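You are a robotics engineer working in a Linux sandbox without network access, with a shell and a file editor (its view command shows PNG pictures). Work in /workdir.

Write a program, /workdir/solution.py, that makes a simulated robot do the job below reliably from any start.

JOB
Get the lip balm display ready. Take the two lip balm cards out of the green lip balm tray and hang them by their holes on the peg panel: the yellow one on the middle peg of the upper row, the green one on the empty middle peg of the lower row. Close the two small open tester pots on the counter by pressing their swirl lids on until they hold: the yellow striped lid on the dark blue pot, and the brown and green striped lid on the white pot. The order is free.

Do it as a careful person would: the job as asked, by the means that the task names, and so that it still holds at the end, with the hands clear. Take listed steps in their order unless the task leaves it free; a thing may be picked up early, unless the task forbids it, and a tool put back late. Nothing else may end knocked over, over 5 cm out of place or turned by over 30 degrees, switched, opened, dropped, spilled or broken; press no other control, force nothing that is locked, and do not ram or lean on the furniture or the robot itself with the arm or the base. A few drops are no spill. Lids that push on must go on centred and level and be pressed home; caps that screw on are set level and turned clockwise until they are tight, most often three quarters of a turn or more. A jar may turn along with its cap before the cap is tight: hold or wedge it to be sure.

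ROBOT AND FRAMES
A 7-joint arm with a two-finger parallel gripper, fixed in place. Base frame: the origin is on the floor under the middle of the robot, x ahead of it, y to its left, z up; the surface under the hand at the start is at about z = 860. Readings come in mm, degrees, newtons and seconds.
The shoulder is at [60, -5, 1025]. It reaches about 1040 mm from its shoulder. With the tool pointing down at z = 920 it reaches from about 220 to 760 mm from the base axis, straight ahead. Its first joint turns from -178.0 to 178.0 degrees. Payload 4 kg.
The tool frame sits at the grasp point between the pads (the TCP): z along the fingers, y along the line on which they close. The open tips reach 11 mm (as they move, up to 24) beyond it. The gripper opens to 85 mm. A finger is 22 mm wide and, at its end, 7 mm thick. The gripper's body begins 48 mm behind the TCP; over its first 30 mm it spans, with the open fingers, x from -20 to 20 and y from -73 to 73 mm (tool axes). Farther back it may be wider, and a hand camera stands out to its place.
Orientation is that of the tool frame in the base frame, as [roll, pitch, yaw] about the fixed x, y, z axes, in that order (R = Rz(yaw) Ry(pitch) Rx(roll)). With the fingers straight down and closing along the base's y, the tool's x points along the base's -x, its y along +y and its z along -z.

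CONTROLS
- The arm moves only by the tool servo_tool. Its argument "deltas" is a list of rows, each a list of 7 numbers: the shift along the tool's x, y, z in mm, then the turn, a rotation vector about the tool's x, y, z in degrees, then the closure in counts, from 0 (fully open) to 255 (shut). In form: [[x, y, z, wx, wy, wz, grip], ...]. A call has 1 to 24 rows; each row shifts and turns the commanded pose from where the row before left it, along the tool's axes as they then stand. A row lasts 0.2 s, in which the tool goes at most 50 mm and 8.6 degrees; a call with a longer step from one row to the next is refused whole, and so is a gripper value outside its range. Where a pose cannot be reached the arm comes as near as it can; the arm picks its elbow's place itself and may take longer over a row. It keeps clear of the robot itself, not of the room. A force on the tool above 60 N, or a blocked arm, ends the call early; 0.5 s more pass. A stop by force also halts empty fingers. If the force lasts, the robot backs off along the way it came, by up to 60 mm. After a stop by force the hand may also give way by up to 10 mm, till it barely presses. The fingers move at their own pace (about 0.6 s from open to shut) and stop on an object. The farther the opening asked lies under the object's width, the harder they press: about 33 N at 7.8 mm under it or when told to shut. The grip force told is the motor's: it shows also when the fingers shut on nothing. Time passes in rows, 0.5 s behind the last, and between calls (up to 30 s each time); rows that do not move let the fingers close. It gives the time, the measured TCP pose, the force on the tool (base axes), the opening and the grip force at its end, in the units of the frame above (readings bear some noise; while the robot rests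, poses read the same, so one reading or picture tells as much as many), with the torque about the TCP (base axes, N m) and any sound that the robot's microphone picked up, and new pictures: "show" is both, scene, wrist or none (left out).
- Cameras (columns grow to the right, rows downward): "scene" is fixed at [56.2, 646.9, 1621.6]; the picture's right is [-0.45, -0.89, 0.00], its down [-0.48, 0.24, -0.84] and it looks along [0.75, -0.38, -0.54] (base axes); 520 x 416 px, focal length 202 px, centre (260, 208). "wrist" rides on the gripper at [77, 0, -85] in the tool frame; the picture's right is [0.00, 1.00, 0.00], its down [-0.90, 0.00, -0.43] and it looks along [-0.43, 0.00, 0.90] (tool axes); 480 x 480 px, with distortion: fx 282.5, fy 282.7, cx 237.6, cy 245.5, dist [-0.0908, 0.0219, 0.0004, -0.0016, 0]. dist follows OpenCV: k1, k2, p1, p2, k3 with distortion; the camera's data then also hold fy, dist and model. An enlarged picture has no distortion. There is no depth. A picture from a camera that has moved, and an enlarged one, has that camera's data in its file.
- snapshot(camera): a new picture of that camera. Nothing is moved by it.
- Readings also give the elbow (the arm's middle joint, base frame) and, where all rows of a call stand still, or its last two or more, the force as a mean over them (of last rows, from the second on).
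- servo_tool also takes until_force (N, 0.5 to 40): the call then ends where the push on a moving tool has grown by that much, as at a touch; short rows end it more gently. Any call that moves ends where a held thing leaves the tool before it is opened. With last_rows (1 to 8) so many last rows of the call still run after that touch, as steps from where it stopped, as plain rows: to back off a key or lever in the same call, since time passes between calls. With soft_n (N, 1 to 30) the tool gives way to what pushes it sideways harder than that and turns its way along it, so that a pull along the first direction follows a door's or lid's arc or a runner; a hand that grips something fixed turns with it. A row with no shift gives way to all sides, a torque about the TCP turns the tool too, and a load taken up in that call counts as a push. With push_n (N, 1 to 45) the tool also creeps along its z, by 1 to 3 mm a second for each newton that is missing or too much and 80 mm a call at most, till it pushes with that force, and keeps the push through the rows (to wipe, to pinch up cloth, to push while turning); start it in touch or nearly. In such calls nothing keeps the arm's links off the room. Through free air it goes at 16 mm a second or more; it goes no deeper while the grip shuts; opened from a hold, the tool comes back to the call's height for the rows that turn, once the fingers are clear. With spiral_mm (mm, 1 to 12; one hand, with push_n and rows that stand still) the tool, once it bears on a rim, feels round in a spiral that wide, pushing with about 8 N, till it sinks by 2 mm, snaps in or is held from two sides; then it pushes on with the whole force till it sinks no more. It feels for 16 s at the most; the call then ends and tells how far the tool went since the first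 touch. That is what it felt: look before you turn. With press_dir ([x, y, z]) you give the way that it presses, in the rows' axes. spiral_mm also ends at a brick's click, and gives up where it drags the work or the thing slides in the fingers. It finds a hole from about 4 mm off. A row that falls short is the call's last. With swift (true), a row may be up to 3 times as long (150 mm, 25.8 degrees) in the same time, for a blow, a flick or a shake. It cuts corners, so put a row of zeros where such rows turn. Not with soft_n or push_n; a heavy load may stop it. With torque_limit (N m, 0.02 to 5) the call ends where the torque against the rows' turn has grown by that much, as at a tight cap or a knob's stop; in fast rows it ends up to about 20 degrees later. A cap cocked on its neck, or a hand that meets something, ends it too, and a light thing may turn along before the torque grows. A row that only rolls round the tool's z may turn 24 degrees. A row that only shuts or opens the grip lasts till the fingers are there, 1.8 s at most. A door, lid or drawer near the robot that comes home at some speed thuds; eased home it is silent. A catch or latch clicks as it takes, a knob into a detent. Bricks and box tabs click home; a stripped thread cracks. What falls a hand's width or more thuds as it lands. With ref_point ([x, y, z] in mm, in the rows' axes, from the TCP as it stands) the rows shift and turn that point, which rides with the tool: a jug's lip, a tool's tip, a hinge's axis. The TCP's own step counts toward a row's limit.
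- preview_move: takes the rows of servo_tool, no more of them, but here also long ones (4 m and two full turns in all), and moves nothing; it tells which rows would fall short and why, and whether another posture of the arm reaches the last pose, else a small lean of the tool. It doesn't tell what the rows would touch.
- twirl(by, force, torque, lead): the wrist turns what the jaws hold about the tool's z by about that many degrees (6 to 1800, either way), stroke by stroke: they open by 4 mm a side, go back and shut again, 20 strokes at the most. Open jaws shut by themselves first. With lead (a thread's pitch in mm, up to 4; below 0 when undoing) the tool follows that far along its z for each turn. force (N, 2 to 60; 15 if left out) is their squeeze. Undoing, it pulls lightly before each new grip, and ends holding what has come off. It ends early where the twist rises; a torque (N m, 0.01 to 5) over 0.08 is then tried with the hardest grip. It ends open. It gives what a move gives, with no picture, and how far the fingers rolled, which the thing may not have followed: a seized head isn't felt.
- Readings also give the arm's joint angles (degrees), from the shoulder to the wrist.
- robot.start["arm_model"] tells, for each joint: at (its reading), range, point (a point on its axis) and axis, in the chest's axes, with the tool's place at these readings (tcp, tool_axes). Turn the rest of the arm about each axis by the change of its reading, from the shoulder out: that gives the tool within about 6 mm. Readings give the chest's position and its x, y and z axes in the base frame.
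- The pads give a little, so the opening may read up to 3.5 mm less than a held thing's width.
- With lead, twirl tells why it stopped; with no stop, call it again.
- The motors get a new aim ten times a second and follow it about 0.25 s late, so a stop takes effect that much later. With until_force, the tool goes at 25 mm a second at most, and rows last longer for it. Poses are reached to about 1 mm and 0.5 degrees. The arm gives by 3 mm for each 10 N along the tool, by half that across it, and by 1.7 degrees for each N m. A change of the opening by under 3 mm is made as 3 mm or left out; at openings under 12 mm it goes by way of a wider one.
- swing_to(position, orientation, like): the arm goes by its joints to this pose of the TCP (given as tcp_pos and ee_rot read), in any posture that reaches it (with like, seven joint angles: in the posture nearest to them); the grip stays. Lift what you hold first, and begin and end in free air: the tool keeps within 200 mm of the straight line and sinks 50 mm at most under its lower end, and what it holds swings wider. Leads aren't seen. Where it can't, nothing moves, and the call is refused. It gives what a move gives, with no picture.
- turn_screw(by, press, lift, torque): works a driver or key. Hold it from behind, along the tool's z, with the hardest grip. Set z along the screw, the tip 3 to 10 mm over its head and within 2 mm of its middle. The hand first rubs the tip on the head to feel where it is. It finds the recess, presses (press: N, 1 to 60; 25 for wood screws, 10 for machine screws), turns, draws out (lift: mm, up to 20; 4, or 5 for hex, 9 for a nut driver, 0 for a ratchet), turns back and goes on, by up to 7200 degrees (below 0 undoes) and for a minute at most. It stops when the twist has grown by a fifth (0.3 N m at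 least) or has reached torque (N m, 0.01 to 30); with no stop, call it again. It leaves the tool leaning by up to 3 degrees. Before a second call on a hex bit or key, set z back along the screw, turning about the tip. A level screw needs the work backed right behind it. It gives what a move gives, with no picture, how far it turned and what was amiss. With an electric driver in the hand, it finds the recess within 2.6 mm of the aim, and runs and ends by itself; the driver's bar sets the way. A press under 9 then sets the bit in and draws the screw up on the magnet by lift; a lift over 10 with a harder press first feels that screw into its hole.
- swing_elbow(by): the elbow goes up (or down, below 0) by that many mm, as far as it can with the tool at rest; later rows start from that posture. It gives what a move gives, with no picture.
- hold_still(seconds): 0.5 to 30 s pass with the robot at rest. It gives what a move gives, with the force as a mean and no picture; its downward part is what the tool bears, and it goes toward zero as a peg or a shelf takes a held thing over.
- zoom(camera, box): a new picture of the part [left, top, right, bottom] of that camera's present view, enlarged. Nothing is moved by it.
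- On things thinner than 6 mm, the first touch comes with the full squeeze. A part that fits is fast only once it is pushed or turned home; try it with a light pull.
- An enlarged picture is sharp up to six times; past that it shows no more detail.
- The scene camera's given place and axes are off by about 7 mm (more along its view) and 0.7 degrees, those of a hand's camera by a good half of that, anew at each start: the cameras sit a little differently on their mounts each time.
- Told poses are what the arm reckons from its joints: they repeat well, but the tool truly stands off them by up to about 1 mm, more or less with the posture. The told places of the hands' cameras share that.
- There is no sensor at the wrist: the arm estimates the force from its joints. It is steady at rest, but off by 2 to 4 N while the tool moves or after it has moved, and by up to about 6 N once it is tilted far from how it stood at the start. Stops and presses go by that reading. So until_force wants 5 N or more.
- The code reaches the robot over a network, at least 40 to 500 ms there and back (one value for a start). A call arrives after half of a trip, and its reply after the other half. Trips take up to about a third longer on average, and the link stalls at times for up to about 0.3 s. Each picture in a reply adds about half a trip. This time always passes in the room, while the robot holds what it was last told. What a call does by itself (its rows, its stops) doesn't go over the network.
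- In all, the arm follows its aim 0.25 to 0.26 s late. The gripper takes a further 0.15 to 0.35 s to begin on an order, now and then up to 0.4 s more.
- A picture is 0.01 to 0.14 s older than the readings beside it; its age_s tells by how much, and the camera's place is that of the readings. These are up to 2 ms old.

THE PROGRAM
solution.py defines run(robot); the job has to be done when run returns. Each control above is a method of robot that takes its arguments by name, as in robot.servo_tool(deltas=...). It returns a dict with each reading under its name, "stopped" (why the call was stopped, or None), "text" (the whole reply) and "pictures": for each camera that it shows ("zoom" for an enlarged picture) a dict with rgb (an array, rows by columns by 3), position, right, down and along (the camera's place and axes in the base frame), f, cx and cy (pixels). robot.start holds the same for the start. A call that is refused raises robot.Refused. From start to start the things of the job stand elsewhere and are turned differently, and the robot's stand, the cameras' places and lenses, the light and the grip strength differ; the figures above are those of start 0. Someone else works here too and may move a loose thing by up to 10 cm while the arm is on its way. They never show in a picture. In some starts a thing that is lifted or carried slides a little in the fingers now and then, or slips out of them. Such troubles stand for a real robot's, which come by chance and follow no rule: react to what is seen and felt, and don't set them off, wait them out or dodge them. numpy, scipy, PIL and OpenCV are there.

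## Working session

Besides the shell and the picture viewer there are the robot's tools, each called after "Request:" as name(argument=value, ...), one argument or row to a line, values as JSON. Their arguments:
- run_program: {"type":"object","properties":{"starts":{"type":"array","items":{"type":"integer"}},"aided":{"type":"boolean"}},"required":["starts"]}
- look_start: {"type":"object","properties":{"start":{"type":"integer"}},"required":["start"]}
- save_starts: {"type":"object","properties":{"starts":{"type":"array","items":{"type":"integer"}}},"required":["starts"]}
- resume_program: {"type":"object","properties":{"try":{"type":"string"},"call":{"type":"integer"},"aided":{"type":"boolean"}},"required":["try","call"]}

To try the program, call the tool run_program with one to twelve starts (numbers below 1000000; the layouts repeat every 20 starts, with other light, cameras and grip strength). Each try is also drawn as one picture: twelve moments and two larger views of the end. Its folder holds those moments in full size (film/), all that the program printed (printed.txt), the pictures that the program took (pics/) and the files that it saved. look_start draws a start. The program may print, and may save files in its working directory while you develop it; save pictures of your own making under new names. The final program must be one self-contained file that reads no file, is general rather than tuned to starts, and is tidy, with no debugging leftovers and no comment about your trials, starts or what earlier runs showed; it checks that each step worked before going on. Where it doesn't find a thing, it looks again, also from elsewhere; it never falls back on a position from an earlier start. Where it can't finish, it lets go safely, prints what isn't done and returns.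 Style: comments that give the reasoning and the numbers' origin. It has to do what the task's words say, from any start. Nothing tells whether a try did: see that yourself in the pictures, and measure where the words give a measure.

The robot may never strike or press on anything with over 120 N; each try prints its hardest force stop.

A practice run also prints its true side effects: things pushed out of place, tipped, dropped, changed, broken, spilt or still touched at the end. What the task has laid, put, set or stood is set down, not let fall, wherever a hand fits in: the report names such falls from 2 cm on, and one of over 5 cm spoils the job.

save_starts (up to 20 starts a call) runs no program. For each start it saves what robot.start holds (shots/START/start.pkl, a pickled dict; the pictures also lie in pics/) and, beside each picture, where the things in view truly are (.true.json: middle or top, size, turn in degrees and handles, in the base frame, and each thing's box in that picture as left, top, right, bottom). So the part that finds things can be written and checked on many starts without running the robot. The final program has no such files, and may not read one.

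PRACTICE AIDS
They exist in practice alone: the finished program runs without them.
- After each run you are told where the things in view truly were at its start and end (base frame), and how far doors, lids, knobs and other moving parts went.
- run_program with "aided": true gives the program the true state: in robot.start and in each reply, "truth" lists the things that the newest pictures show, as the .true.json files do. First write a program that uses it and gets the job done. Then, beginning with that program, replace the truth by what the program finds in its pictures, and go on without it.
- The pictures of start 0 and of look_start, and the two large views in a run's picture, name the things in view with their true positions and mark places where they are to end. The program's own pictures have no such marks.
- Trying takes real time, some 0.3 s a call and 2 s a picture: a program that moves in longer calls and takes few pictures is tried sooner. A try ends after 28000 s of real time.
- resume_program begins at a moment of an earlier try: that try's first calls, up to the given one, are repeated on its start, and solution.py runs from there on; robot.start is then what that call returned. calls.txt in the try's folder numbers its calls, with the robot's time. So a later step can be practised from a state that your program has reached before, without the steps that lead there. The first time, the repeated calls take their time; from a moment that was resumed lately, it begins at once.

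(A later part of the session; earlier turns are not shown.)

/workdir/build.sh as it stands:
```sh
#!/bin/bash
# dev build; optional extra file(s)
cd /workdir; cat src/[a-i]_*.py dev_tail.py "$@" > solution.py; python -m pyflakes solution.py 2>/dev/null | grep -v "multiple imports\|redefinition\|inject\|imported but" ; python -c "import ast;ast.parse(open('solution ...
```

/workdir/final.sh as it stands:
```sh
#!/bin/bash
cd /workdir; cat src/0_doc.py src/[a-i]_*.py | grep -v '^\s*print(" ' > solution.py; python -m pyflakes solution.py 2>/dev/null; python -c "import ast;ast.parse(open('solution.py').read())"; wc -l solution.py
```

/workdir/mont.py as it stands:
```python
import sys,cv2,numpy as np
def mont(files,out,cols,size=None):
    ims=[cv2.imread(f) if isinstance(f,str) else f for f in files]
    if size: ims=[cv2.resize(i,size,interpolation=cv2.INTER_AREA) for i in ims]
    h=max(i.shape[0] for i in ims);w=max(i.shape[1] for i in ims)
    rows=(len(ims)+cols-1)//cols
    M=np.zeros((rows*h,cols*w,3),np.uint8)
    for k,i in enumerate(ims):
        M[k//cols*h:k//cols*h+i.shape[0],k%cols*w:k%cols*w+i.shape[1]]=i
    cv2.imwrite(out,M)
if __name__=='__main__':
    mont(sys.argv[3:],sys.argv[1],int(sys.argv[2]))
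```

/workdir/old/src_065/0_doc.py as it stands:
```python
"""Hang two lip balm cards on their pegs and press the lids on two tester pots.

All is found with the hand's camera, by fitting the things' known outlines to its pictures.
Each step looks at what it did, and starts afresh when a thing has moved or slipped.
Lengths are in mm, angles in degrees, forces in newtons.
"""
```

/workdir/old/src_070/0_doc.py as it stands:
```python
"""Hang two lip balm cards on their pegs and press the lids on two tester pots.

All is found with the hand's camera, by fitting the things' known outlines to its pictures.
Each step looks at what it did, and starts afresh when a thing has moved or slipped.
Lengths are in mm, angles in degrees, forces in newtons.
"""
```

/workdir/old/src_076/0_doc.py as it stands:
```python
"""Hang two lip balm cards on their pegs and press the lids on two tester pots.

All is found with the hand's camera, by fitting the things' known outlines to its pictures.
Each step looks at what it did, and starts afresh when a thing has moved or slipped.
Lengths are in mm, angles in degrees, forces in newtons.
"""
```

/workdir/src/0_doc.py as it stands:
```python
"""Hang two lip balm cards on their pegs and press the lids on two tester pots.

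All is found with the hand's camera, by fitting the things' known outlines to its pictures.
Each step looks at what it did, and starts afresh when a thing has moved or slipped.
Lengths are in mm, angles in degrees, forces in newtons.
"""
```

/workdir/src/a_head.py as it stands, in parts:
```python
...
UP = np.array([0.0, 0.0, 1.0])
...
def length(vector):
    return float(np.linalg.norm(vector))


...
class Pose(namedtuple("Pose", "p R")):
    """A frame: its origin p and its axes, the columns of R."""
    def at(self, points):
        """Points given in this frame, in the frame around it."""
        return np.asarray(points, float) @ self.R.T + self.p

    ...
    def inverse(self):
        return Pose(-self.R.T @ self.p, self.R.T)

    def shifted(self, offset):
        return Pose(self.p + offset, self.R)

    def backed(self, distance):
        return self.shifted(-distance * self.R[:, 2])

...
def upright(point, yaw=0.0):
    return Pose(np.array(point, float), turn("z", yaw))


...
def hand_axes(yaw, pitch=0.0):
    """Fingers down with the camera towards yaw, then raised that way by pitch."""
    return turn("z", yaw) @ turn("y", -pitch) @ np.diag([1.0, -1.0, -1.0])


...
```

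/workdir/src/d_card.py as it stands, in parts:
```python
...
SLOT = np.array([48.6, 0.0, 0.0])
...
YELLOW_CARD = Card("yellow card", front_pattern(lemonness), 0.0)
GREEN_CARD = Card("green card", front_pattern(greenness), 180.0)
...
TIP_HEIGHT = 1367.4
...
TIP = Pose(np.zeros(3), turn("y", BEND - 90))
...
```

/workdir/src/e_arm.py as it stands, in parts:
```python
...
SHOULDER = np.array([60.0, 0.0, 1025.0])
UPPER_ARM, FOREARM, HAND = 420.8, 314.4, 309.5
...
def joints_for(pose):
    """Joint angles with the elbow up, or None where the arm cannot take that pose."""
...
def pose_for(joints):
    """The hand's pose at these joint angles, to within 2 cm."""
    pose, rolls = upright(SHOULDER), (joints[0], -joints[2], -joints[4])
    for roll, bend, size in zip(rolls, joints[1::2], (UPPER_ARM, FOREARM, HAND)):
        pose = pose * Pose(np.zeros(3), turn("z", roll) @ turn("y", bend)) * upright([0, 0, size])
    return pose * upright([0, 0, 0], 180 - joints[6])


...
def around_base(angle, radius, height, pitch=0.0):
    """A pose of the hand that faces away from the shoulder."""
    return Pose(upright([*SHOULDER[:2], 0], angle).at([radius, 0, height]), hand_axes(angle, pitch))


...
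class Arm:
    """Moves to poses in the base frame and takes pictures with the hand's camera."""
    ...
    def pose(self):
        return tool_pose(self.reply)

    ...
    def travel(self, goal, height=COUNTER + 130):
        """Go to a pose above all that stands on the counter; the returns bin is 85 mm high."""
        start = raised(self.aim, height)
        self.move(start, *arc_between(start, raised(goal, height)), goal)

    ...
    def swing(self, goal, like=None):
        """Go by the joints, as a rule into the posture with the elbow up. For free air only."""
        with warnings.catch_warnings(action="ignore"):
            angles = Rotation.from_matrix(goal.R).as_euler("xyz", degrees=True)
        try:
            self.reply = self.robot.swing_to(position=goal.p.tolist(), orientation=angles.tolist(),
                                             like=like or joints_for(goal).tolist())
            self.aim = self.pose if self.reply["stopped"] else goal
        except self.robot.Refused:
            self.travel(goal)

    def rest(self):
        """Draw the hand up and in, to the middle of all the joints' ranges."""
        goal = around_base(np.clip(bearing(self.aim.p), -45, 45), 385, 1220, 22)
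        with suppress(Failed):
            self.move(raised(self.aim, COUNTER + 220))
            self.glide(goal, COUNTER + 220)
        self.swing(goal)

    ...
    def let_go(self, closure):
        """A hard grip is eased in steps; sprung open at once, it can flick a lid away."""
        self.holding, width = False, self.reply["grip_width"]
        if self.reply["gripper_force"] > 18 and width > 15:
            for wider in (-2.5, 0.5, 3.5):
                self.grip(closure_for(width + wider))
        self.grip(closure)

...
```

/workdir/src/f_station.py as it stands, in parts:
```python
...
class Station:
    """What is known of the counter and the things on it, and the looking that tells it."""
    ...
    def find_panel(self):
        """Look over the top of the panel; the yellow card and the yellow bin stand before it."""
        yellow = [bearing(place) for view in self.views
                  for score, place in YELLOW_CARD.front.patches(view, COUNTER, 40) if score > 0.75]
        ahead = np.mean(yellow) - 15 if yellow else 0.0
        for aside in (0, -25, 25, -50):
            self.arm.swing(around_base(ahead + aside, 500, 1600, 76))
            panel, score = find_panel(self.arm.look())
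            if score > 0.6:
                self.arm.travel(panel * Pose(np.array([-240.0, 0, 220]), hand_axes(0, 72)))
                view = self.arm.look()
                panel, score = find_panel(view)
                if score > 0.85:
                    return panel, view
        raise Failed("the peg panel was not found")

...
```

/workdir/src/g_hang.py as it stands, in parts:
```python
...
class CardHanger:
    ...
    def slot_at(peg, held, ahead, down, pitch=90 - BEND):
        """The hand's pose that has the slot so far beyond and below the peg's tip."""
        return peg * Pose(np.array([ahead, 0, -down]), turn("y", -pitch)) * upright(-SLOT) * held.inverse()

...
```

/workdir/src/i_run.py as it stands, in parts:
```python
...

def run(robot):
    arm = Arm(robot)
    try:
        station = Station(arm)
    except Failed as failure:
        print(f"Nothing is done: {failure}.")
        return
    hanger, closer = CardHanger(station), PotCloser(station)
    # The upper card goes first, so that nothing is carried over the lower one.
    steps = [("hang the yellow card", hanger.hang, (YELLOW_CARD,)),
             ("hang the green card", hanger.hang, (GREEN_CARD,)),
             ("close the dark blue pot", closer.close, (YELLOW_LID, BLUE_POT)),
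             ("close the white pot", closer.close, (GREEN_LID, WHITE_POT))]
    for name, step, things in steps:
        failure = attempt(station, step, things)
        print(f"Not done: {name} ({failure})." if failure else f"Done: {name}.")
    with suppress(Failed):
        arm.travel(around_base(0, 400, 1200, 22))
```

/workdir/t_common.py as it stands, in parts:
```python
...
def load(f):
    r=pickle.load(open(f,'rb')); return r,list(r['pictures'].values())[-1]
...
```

```bash
cd /workdir && grep -B2 -A2 "REFUSED" runs/0[0-7]*/log.txt | cut -c1-230; cat > t43.py <<'E'
exec(open('t_common.py').read())
import pickle
for n in (0,1,2,5,8,9,12):
    s=pickle.load(open(f'shots/{n}/start.pkl','rb')); q0=np.array(s['joint angles']); p0=np.array(s['tcp_pos'])
    print(n,q0,'fk err',pose_for(q0).p-p0)
    for ang in (-35,10,55):
        g=around_base(ang,385,1220,22); q1=joints_for(g)
        P=np.array([pose_for(q).p for q in np.linspace(q0,q1,41)])
        d=g.p-p0; t=np.clip((P-p0)@d/(d@d),0,1); dev=np.linalg.norm(P-p0-t[:,None]*d,axis=1)
        print('   ',ang,'dev',dev.max().round(),'minz',P[:,2].min().round(),'maxz',P[:,2].max().round(),'x',P[:,0].min().round(),P[:,0].max().round(),'y',P[:,1].min().round(),P[:,1].max().round())
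E
python t43.py
```

```text
runs/015_start3/log.txt-posture [11.4, 12.0, 1.5, 83.0, -0.4, 85.1, 0.6]
runs/015_start3/log.txt-ik [ 34.4  68.2  82.    5.  -53.4 106.6 -89.9] 46.34
runs/015_start3/log.txt:REFUSED it found no way there; nothing moved
runs/015_start3/log.txt-go [ 749.8  263.6 1014.4] -> [697.5, 230.2, 1029.2] [177.3, -21.1, -56.0] F [0.3, -1.0, 0.6] w 43.7 t 80.4  
runs/015_start3/log.txt-posture [29.8, 64.8, 16.8, 3.6, 6.5, 111.0, -76.7]
--
runs/020_start27/log.txt-posture [10.6, 11.9, -0.4, 83.1, -0.1, 85.0, 0.3]
runs/020_start27/log.txt-ik [  35.3   67.    50.6    5.   -24.4  114.  -110.5] 48.55
runs/020_start27/log.txt:REFUSED it found no way there; nothing moved
runs/020_start27/log.txt-go [ 695.   277.3 1014.4] -> [651.0, 241.4, 1029.0] [176.5, -21.1, -70.8] F [1.2, 0.7, 2.6] w 42.0 t 161.4  
runs/020_start27/log.txt-posture [32.7, 62.7, 16.8, 8.5, 6.3, 115.2, -93.1]
--
runs/068_start223/log.txt-Q [16.4, -5.2, 2.2, 83.5, 0.2, 79.7, -0.1] 0.7
runs/068_start223/log.txt: REFUSED swing_to it found no way there; nothing moved
runs/068_start223/log.txt- REF [ 37.  12.   0. 105.  39. 110. 130.] it found no way there; nothing moved
runs/068_start223/log.txt: REFUSED swing_to it found no way there; nothing moved
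runs/068_start223/log.txt- REF [ 37.   5.   0. 113.  56.  89. 147.] it found no way there; nothing moved
runs/068_start223/log.txt-  1 sw swing t258.0 p[601.2, -95.2, 1260.0] r[-120.1, 0.1, -129.9] F[1.3, 0.4, 1.3] w0.7 g27.5 q[9, 4, -4, 91, 57, 56, -165]   
0 [   0.3   17.4   16.3   70.8   -4.8   92.5 -164.9] fk err [-3.56 -0.62  0.99]
    -35 dev 13.0 minz 1130.0 maxz 1220.0 x 375.0 489.0 y -221.0 -81.0
    10 dev 8.0 minz 1130.0 maxz 1220.0 x 439.0 489.0 y -81.0 67.0
    55 dev 68.0 minz 1130.0 maxz 1220.0 x 281.0 491.0 y -81.0 315.0
1 [ 97.1 -28.4  69.9  92.8  26.8  96.9 153.8] fk err [ -5.87 -11.58  -5.63]
    -35 dev 52.0 minz 1123.0 maxz 1228.0 x 345.0 375.0 y -221.0 -61.0
    10 dev 55.0 minz 1123.0 maxz 1228.0 x 361.0 439.0 y -61.0 67.0
    55 dev 48.0 minz 1123.0 maxz 1228.0 x 281.0 366.0 y -61.0 315.0
2 [-118.2  -39.3  -61.2   90.1  -35.8  107.7 -128.8] fk err [  0.63 -10.5    7.24]
    -35 dev 82.0 minz 1137.0 maxz 1246.0 x 327.0 375.0 y -221.0 2.0
    10 dev 94.0 minz 1137.0 maxz 1246.0 x 337.0 439.0 y 2.0 67.0
    55 dev 76.0 minz 1137.0 maxz 1246.0 x 281.0 374.0 y 2.0 315.0
5 [-117.2  -28.4  -70.9   89.9  -27.1   99.  -135.9] fk err [  1.75 -13.3    5.47]
    -35 dev 54.0 minz 1135.0 maxz 1232.0 x 349.0 375.0 y -221.0 -38.0
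    10 dev 62.0 minz 1135.0 maxz 1232.0 x 365.0 439.0 y -38.0 67.0
    55 dev 55.0 minz 1135.0 maxz 1232.0 x 281.0 375.0 y -38.0 315.0
8 [ -55.    35.  -110.3   90.    33.3  101.5  128.2] fk err [18.79  1.2  -6.64]
    -35 dev 77.0 minz 1088.0 maxz 1220.0 x 375.0 419.0 y -221.0 44.0
    10 dev 70.0 minz 1088.0 maxz 1220.0 x 389.0 439.0 y 44.0 93.0
    55 dev 91.0 minz 1088.0 maxz 1220.0 x 281.0 389.0 y 44.0 315.0
9 [  -7.2   -0.1    0.6   91.3    0.1   88.8 -172.1] fk err [-0.38 -1.    0.32]
    -35 dev 15.0 minz 1130.0 maxz 1220.0 x 371.0 388.0 y -221.0 -43.0
    10 dev 10.0 minz 1130.0 maxz 1220.0 x 371.0 439.0 y -43.0 67.0
    55 dev 56.0 minz 1130.0 maxz 1220.0 x 281.0 391.0 y -43.0 315.0
12 [128.5 -49.1  53.8  92.7  42.1 114.5 113.8] fk err [ 1.12 -8.24 -7.79]
    -35 dev 103.0 minz 1122.0 maxz 1253.0 x 304.0 375.0 y -221.0 13.0
    10 dev 117.0 minz 1122.0 maxz 1253.0 x 313.0 439.0 y -4.0 75.0
    55 dev 94.0 minz 1122.0 maxz 1253.0 x 266.0 374.0 y 13.0 315.0
```

```bash
cd /workdir && cat > x18.py <<'E'
def _run(robot):
    arm = Arm(robot)
    arm.let_go(0)
    def sw(goal, like):
        with warnings.catch_warnings(action="ignore"):
            angles = Rotation.from_matrix(goal.R).as_euler("xyz", degrees=True)
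        try:
            k = dict(like=[float(x) for x in like]) if like is not None else {}
            arm.reply = robot.swing_to(position=goal.p.tolist(), orientation=angles.tolist(), **k); arm.aim = goal
            return True
        except robot.Refused:
            return False
    q0 = np.array(robot.start['joint angles']); p0 = arm.pose
    g = around_base(-35, 385, 1220, 22)
    print('same', [sw(g, joints_for(g)) for _ in range(3)])
    for name, goal in (('10', around_base(10, 385, 1220, 22)), ('-30', around_base(-30, 385, 1220, 22)), ('-40', around_base(-40, 385, 1220, 22)), ('55', around_base(55, 385, 1220, 22))):
        print(name, sw(goal, joints_for(goal)))
        print('back', sw(p0, q0))
    for mix in np.linspace(arm.reply['joint angles'], joints_for(g), 5)[1:]:
        print('step', mix, sw(pose_for(mix), mix))
E
./build.sh x18.py
```

```text
(no output)
```

Request:
run_program(
  starts=[262],
)

```text
start 262: the program ran to its end; ended at 75 s after 16 calls; force stops 0; side effects: none; picture: runs/084_start262/film.png
truly, at the start (base frame, mm): lemon lip balm middle [635.0, -158.0, 880.0], turned -134.0 degrees; upper middle peg top [727.0, -501.0, 1360.0], turned -135.0 degrees; mint lip balm middle [563.0, -231.0, 880.0], turned -134.0 degrees; lower middle peg top [711.0, -484.0, 1180.0], turned -135.0 degrees; lemon lip balm tester middle [343.0, -37.0, 866.0], turned -135.0 degrees; mint lip balm tester middle [404.0, -175.0, 866.0], turned 22.0 degrees; lemon swirl lid middle [488.0, 49.0, 873.0], turned -135.0 degrees; mint swirl lid middle [219.0, -219.0, 873.0], turned -135.0 degrees; lip balm tray middle [559.0, -234.0, 890.0], turned -135.0 degrees
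truly, at the end (base frame, mm): lemon lip balm middle [635.0, -158.0, 880.0], turned -134.0 degrees; upper middle peg top [727.0, -501.0, 1360.0], turned -135.0 degrees; mint lip balm middle [563.0, -231.0, 880.0], turned -134.0 degrees; lower middle peg top [711.0, -484.0, 1180.0], turned -135.0 degrees; lemon lip balm tester middle [343.0, -37.0, 866.0], turned -135.0 degrees; mint lip balm tester middle [404.0, -175.0, 866.0], turned 22.0 degrees; mint swirl lid middle [219.0, -219.0, 873.0], turned -135.0 degrees; price checker switch middle [243.0, -402.0, 899.0], turned to 12.0 degrees (shut -12.0, open 12.0); lip balm tray middle [559.0, -234.0, 890.0], turned -135.0 degrees; void key middle [188.0, -457.0, 898.0], slid to -0.0 (shut 0.0, open 3.0)
truly, parts that move: price checker switch turns from -12 (shut) to 12 (open) degrees: 12 at the start, 12 to 12 on the way, 12 at the end; void key slides from 0 (shut) to 3 (open) mm: -0 at the start, -0 to -0 on the way, -0 at the end
 -46.   88.5 -26.6 100.4 -97. ] True
step [-76.4 -22.2 -30.7  86.9 -17.8  93.4 -64.7] False
step [-55.7 -13.8 -15.4  85.3  -8.9  86.5 -32.3] True
step [-35.   -5.3   0.   83.8   0.   79.6  -0. ] True
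 calls 14 t 74.9
```

```bash
cd /workdir && cat runs/084_start262/log.txt
```

```text
  1 _run servo t1.2 p[373.0, 12.1, 1129.4] r[179.9, 0.2, -180.0] F[-0.2, 0.0, 0.0] w85.1 g0.0 q[-118, -39, -61, 90, -36, 108, -129]   
 REFUSED swing_to it found no way there; nothing moved
  2 sw swing t8.5 p[375.3, -220.7, 1219.5] r[-179.8, -22.0, -34.9] F[-0.2, -0.5, 1.1] w85.1 g0.1 q[-37, -5, -2, 84, -1, 80, 1]   
  3 sw swing t9.3 p[375.2, -220.6, 1219.7] r[-179.8, -22.0, -35.0] F[-0.1, -0.3, 1.2] w85.1 g0.1 q[-37, -5, -2, 84, -1, 80, 1]   
same [False, True, True]
  4 sw swing t12.0 p[438.7, 67.3, 1219.7] r[179.8, -22.3, 10.2] F[-0.3, -2.1, 1.9] w85.1 g0.0 q[9, -6, -1, 84, 0, 79, 0]   
10 True
  5 sw swing t19.5 p[372.5, 12.1, 1129.6] r[179.8, 0.1, -179.9] F[-0.8, -0.9, 1.2] w85.1 g0.0 q[-118, -39, -61, 90, -36, 108, -128]   
back True
  6 sw swing t26.7 p[393.0, -192.7, 1220.4] r[-179.8, -21.9, -30.3] F[-1.9, -1.5, 0.4] w85.1 g0.0 q[-31, -5, 0, 84, 0, 80, 0]   
-30 True
  7 sw swing t34.0 p[373.7, 12.0, 1129.3] r[179.9, 0.5, 179.9] F[-1.3, -0.8, 1.8] w85.1 g0.0 q[-118, -39, -61, 90, -36, 107, -129]   
back True
  8 sw swing t41.2 p[355.0, -247.5, 1219.6] r[-180.0, -22.2, -40.2] F[0.1, -0.3, 1.1] w85.1 g0.0 q[-43, -5, -2, 84, 0, 79, 0]   
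-40 True
  9 sw swing t48.4 p[373.5, 11.9, 1129.4] r[179.7, 0.2, -179.9] F[-1.3, -0.3, 1.4] w85.1 g0.1 q[-118, -39, -61, 90, -36, 108, -129]   
back True
  10 sw swing t57.1 p[281.0, 315.9, 1220.1] r[-179.6, -21.9, 55.0] F[-0.2, -0.4, 1.9] w85.1 g0.1 q[53, -5, -1, 84, -1, 80, 1]   
55 True
  11 sw swing t66.0 p[373.4, 11.9, 1129.2] r[-179.8, 0.1, 179.9] F[-1.6, 0.5, 1.5] w85.1 g0.2 q[-118, -39, -61, 90, -36, 107, -129]   
back True
  12 sw swing t68.4 p[344.4, -30.4, 1202.3] r[-168.5, 4.5, -141.9] F[-1.7, -0.3, 1.5] w85.1 g0.1 q[-96, -29, -47, 88, -25, 100, -98]   
step [-97.1 -30.7 -46.   88.5 -26.6 100.4 -97. ] True
 REFUSED swing_to it found no way there; nothing moved
step [-76.4 -22.2 -30.7  86.9 -17.8  93.4 -64.7] False
  13 sw swing t72.5 p[338.7, -158.6, 1243.6] r[-164.1, -15.0, -73.4] F[-1.1, -0.8, 1.0] w85.1 g0.0 q[-57, -13, -16, 85, -9, 87, -32]   
step [-55.7 -13.8 -15.4  85.3  -8.9  86.5 -32.3] True
  14 sw swing t74.9 p[375.6, -220.8, 1220.2] r[-179.7, -21.9, -35.1] F[-1.3, -0.6, 2.2] w85.1 g0.1 q[-37, -5, -2, 84, -1, 80, 1]   
step [-35.   -5.3   0.   83.8   0.   79.6  -0. ] True
```

```bash
cd /workdir && python - <<'E'
p='src/e_arm.py'; s=open(p).read()
old=s[s.index("        try:\n            self.reply = self.robot.swing_to("):s.index("    def rest(self):")]
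new='''        # The planner may miss a way that is there, so it is asked more than once.
        for _ in range(4):
            with suppress(self.robot.Refused):
                self.reply = self.robot.swing_to(position=goal.p.tolist(), orientation=angles.tolist(),
                                                 like=like or joints_for(goal).tolist())
                self.aim = self.pose if self.reply["stopped"] else goal
                return
        self.travel(goal)

'''
s=s.replace(old,new); open(p,'w').write(s)

p='src/f_station.py'; s=open(p).read()
old='''                self.arm.travel(panel * Pose(np.array([-240.0, 0, 220]), hand_axes(0, 72)))
'''
new='''                # Square to the header, and as near as the arm reaches.
                nearer = (panel * Pose(np.array([-distance, 0, 220.0]), hand_axes(0, 72))
                          for distance in range(240, 400, 15))
                self.arm.travel(next((pose for pose in nearer if joints_for(pose) is not None), self.arm.aim))
'''
assert old in s
s=s.replace(old,new); open(p,'w').write(s)

p='src/i_run.py'; s=open(p).read()
old=s[s.index("def run(robot):"):s.index("    hanger, closer =")]
new='''def look_around(arm, tries=3):
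    """The work place as the hand's camera finds it, or None."""
    for _ in range(tries):
        try:
            return Station(arm)
        except (Failed, arm.robot.Refused) as failure:
            print(f"work place: {failure}")
    return None


def run(robot):
    arm = Arm(robot)
    station = look_around(arm)
    if not station:
        print("Nothing is done: the work place was not made out.")
        return
'''
s=s.replace(old,new); open(p,'w').write(s)
E
./build.sh; cat > t44.py <<'E'
exec(open('t_common.py').read())
import json
# wrist reach and joints of the fixed poses, for every layout
for n in range(20):
    T=json.load(open(glob.glob(f'shots/{n}/pics/*scene.true.json')[0]))
    T=T if isinstance(T,list) else T.get('things',T)
    peg=[t for t in T if t['name']=='upper middle peg']
    if not peg: print(n,'no peg'); continue
    t=peg[0]; c=np.array(t.get('top',t.get('centre'))); yaw=t.get('turn_deg',t.get('turn',t.get('yaw')))
    if yaw is None: print(t); break
    panel=upright([c[0],c[1],TIP_HEIGHT],yaw+90)*upright([-72,0,0])
    d=next(d for d in range(240,400,15) if joints_for(panel*Pose(np.array([-d,0,220.]),hand_axes(0,72))) is not None)
    out=[n,panel.p.round(),'overview',d]
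    for card in (YELLOW_CARD,GREEN_CARD):
        g=panel.shifted(-card.drop*UP); H=CardHanger
        poses=[g*TIP*upright([0,s,10])*upright(-SLOT)*H.GRASP.pose for s in (-35,35,45)]+[H.slot_at(g,H.GRASP.pose.inverse(),40,7.4,65),H.slot_at(g,H.GRASP.pose.inverse(),40,7.4,65).backed(70)]
        J=[joints_for(p) for p in poses]
        out+=[card.name,'reach',max(round(length(p.at([0,0,-HAND])-SHOULDER)) for p in poses),'none' if any(j is None for j in J) else ('bend',round(min(j[5] for j in J)),round(max(j[5] for j in J)),'roll',round(max(abs(j[4]) for j in J)))]
    print(*out)
E
python t44.py
```

```text
0 [ 796.  160. 1367.] overview 240 yellow card reach 666 ('bend', 34, 57, 'roll', 35) green card reach 550 ('bend', 18, 30, 'roll', 93)
1 [ 796.  160. 1367.] overview 240 yellow card reach 666 ('bend', 34, 57, 'roll', 35) green card reach 550 ('bend', 18, 30, 'roll', 93)
2 [ 676. -450. 1367.] overview 240 yellow card reach 665 ('bend', 32, 55, 'roll', 27) green card reach 550 ('bend', 13, 26, 'roll', 95)
3 [ 846.  160. 1367.] overview 240 yellow card reach 698 ('bend', 37, 61, 'roll', 30) green card reach 589 ('bend', 17, 31, 'roll', 81)
4 [ 796.  110. 1367.] overview 240 yellow card reach 652 ('bend', 31, 54, 'roll', 27) green card reach 534 ('bend', 13, 25, 'roll', 103)
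5 [ 796.  210. 1367.] overview 240 yellow card reach 683 ('bend', 39, 62, 'roll', 41) green card reach 571 ('bend', 23, 35, 'roll', 86)
6 [ 846.  160. 1367.] overview 240 yellow card reach 698 ('bend', 37, 61, 'roll', 30) green card reach 589 ('bend', 17, 31, 'roll', 81)
7 [ 796.  160. 1367.] overview 240 yellow card reach 666 ('bend', 34, 57, 'roll', 35) green card reach 550 ('bend', 18, 30, 'roll', 93)
8 [ 711. -414. 1367.] overview 240 yellow card reach 679 ('bend', 36, 59, 'roll', 34) green card reach 566 ('bend', 18, 31, 'roll', 88)
9 [ 796.  160. 1367.] overview 240 yellow card reach 666 ('bend', 34, 57, 'roll', 35) green card reach 550 ('bend', 18, 30, 'roll', 93)
10 [ 796.  160. 1367.] overview 240 yellow card reach 666 ('bend', 34, 57, 'roll', 35) green card reach 550 ('bend', 18, 30, 'roll', 93)
11 [ 796.  210. 1367.] overview 240 yellow card reach 683 ('bend', 39, 62, 'roll', 41) green card reach 571 ('bend', 23, 35, 'roll', 86)
12 [ 676. -450. 1367.] overview 240 yellow card reach 665 ('bend', 32, 55, 'roll', 27) green card reach 550 ('bend', 13, 26, 'roll', 95)
13 [ 796.  110. 1367.] overview 240 yellow card reach 652 ('bend', 31, 54, 'roll', 27) green card reach 534 ('bend', 13, 25, 'roll', 103)
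14 [ 846.  160. 1367.] overview 240 yellow card reach 698 ('bend', 37, 61, 'roll', 30) green card reach 589 ('bend', 17, 31, 'roll', 81)
15 [ 796.  160. 1367.] overview 240 yellow card reach 666 ('bend', 34, 57, 'roll', 35) green card reach 550 ('bend', 18, 30, 'roll', 93)
16 [ 846.  160. 1367.] overview 240 yellow card reach 698 ('bend', 37, 61, 'roll', 30) green card reach 589 ('bend', 17, 31, 'roll', 81)
17 [ 846.  110. 1367.] overview 240 yellow card reach 685 ('bend', 34, 57, 'roll', 23) green card reach 573 ('bend', 11, 26, 'roll', 85)
18 [ 846.  210. 1367.] overview 270 yellow card reach 714 ('bend', 42, 67, 'roll', 36) green card reach 608 ('bend', 22, 36, 'roll', 78)
19 [ 796.  110. 1367.] overview 240 yellow card reach 652 ('bend', 31, 54, 'roll', 27) green card reach 534 ('bend', 13, 25, 'roll', 103)
```

View /workdir/runs/082_start265/film.png

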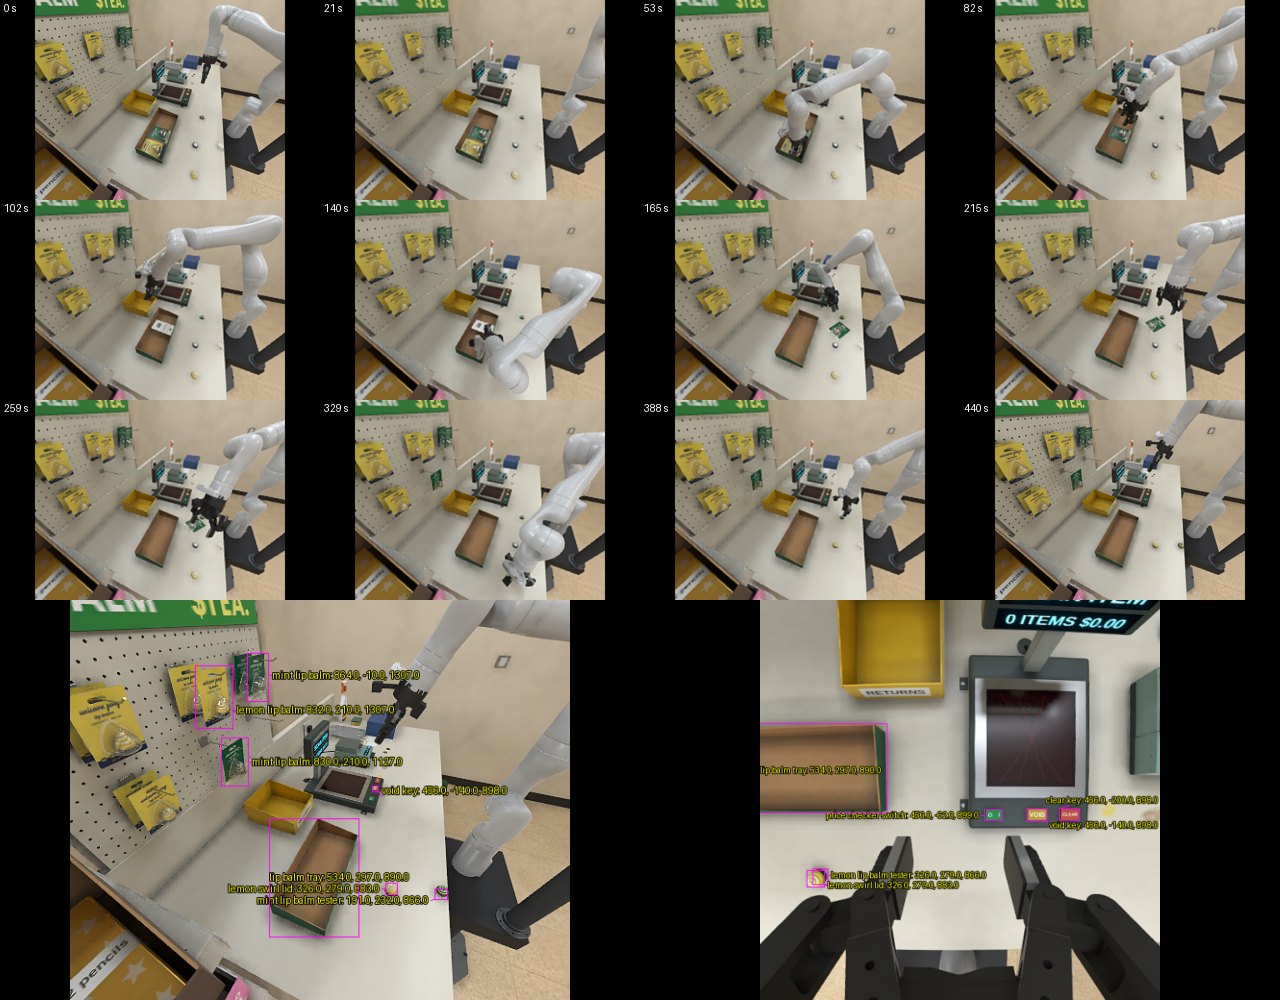

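```bash
cd /workdir && ./final.sh; awk 'length>120' solution.py | wc -l; grep -n "print(" solution.py; md5sum solution.py; cp solution.py old/final_085.py
```

```text
1653 solution.py
0
1620:            print(f"{things[0].name}: {mishap}")
1633:            print(f"work place: {failure}")
1641:        print("Nothing is done: the work place was not made out.")
1651:        print(f"Not done: {name} ({failure})." if failure else f"Done: {name}.")
bbcdcf50096f356808d75215fa1d27f1  solution.py
```

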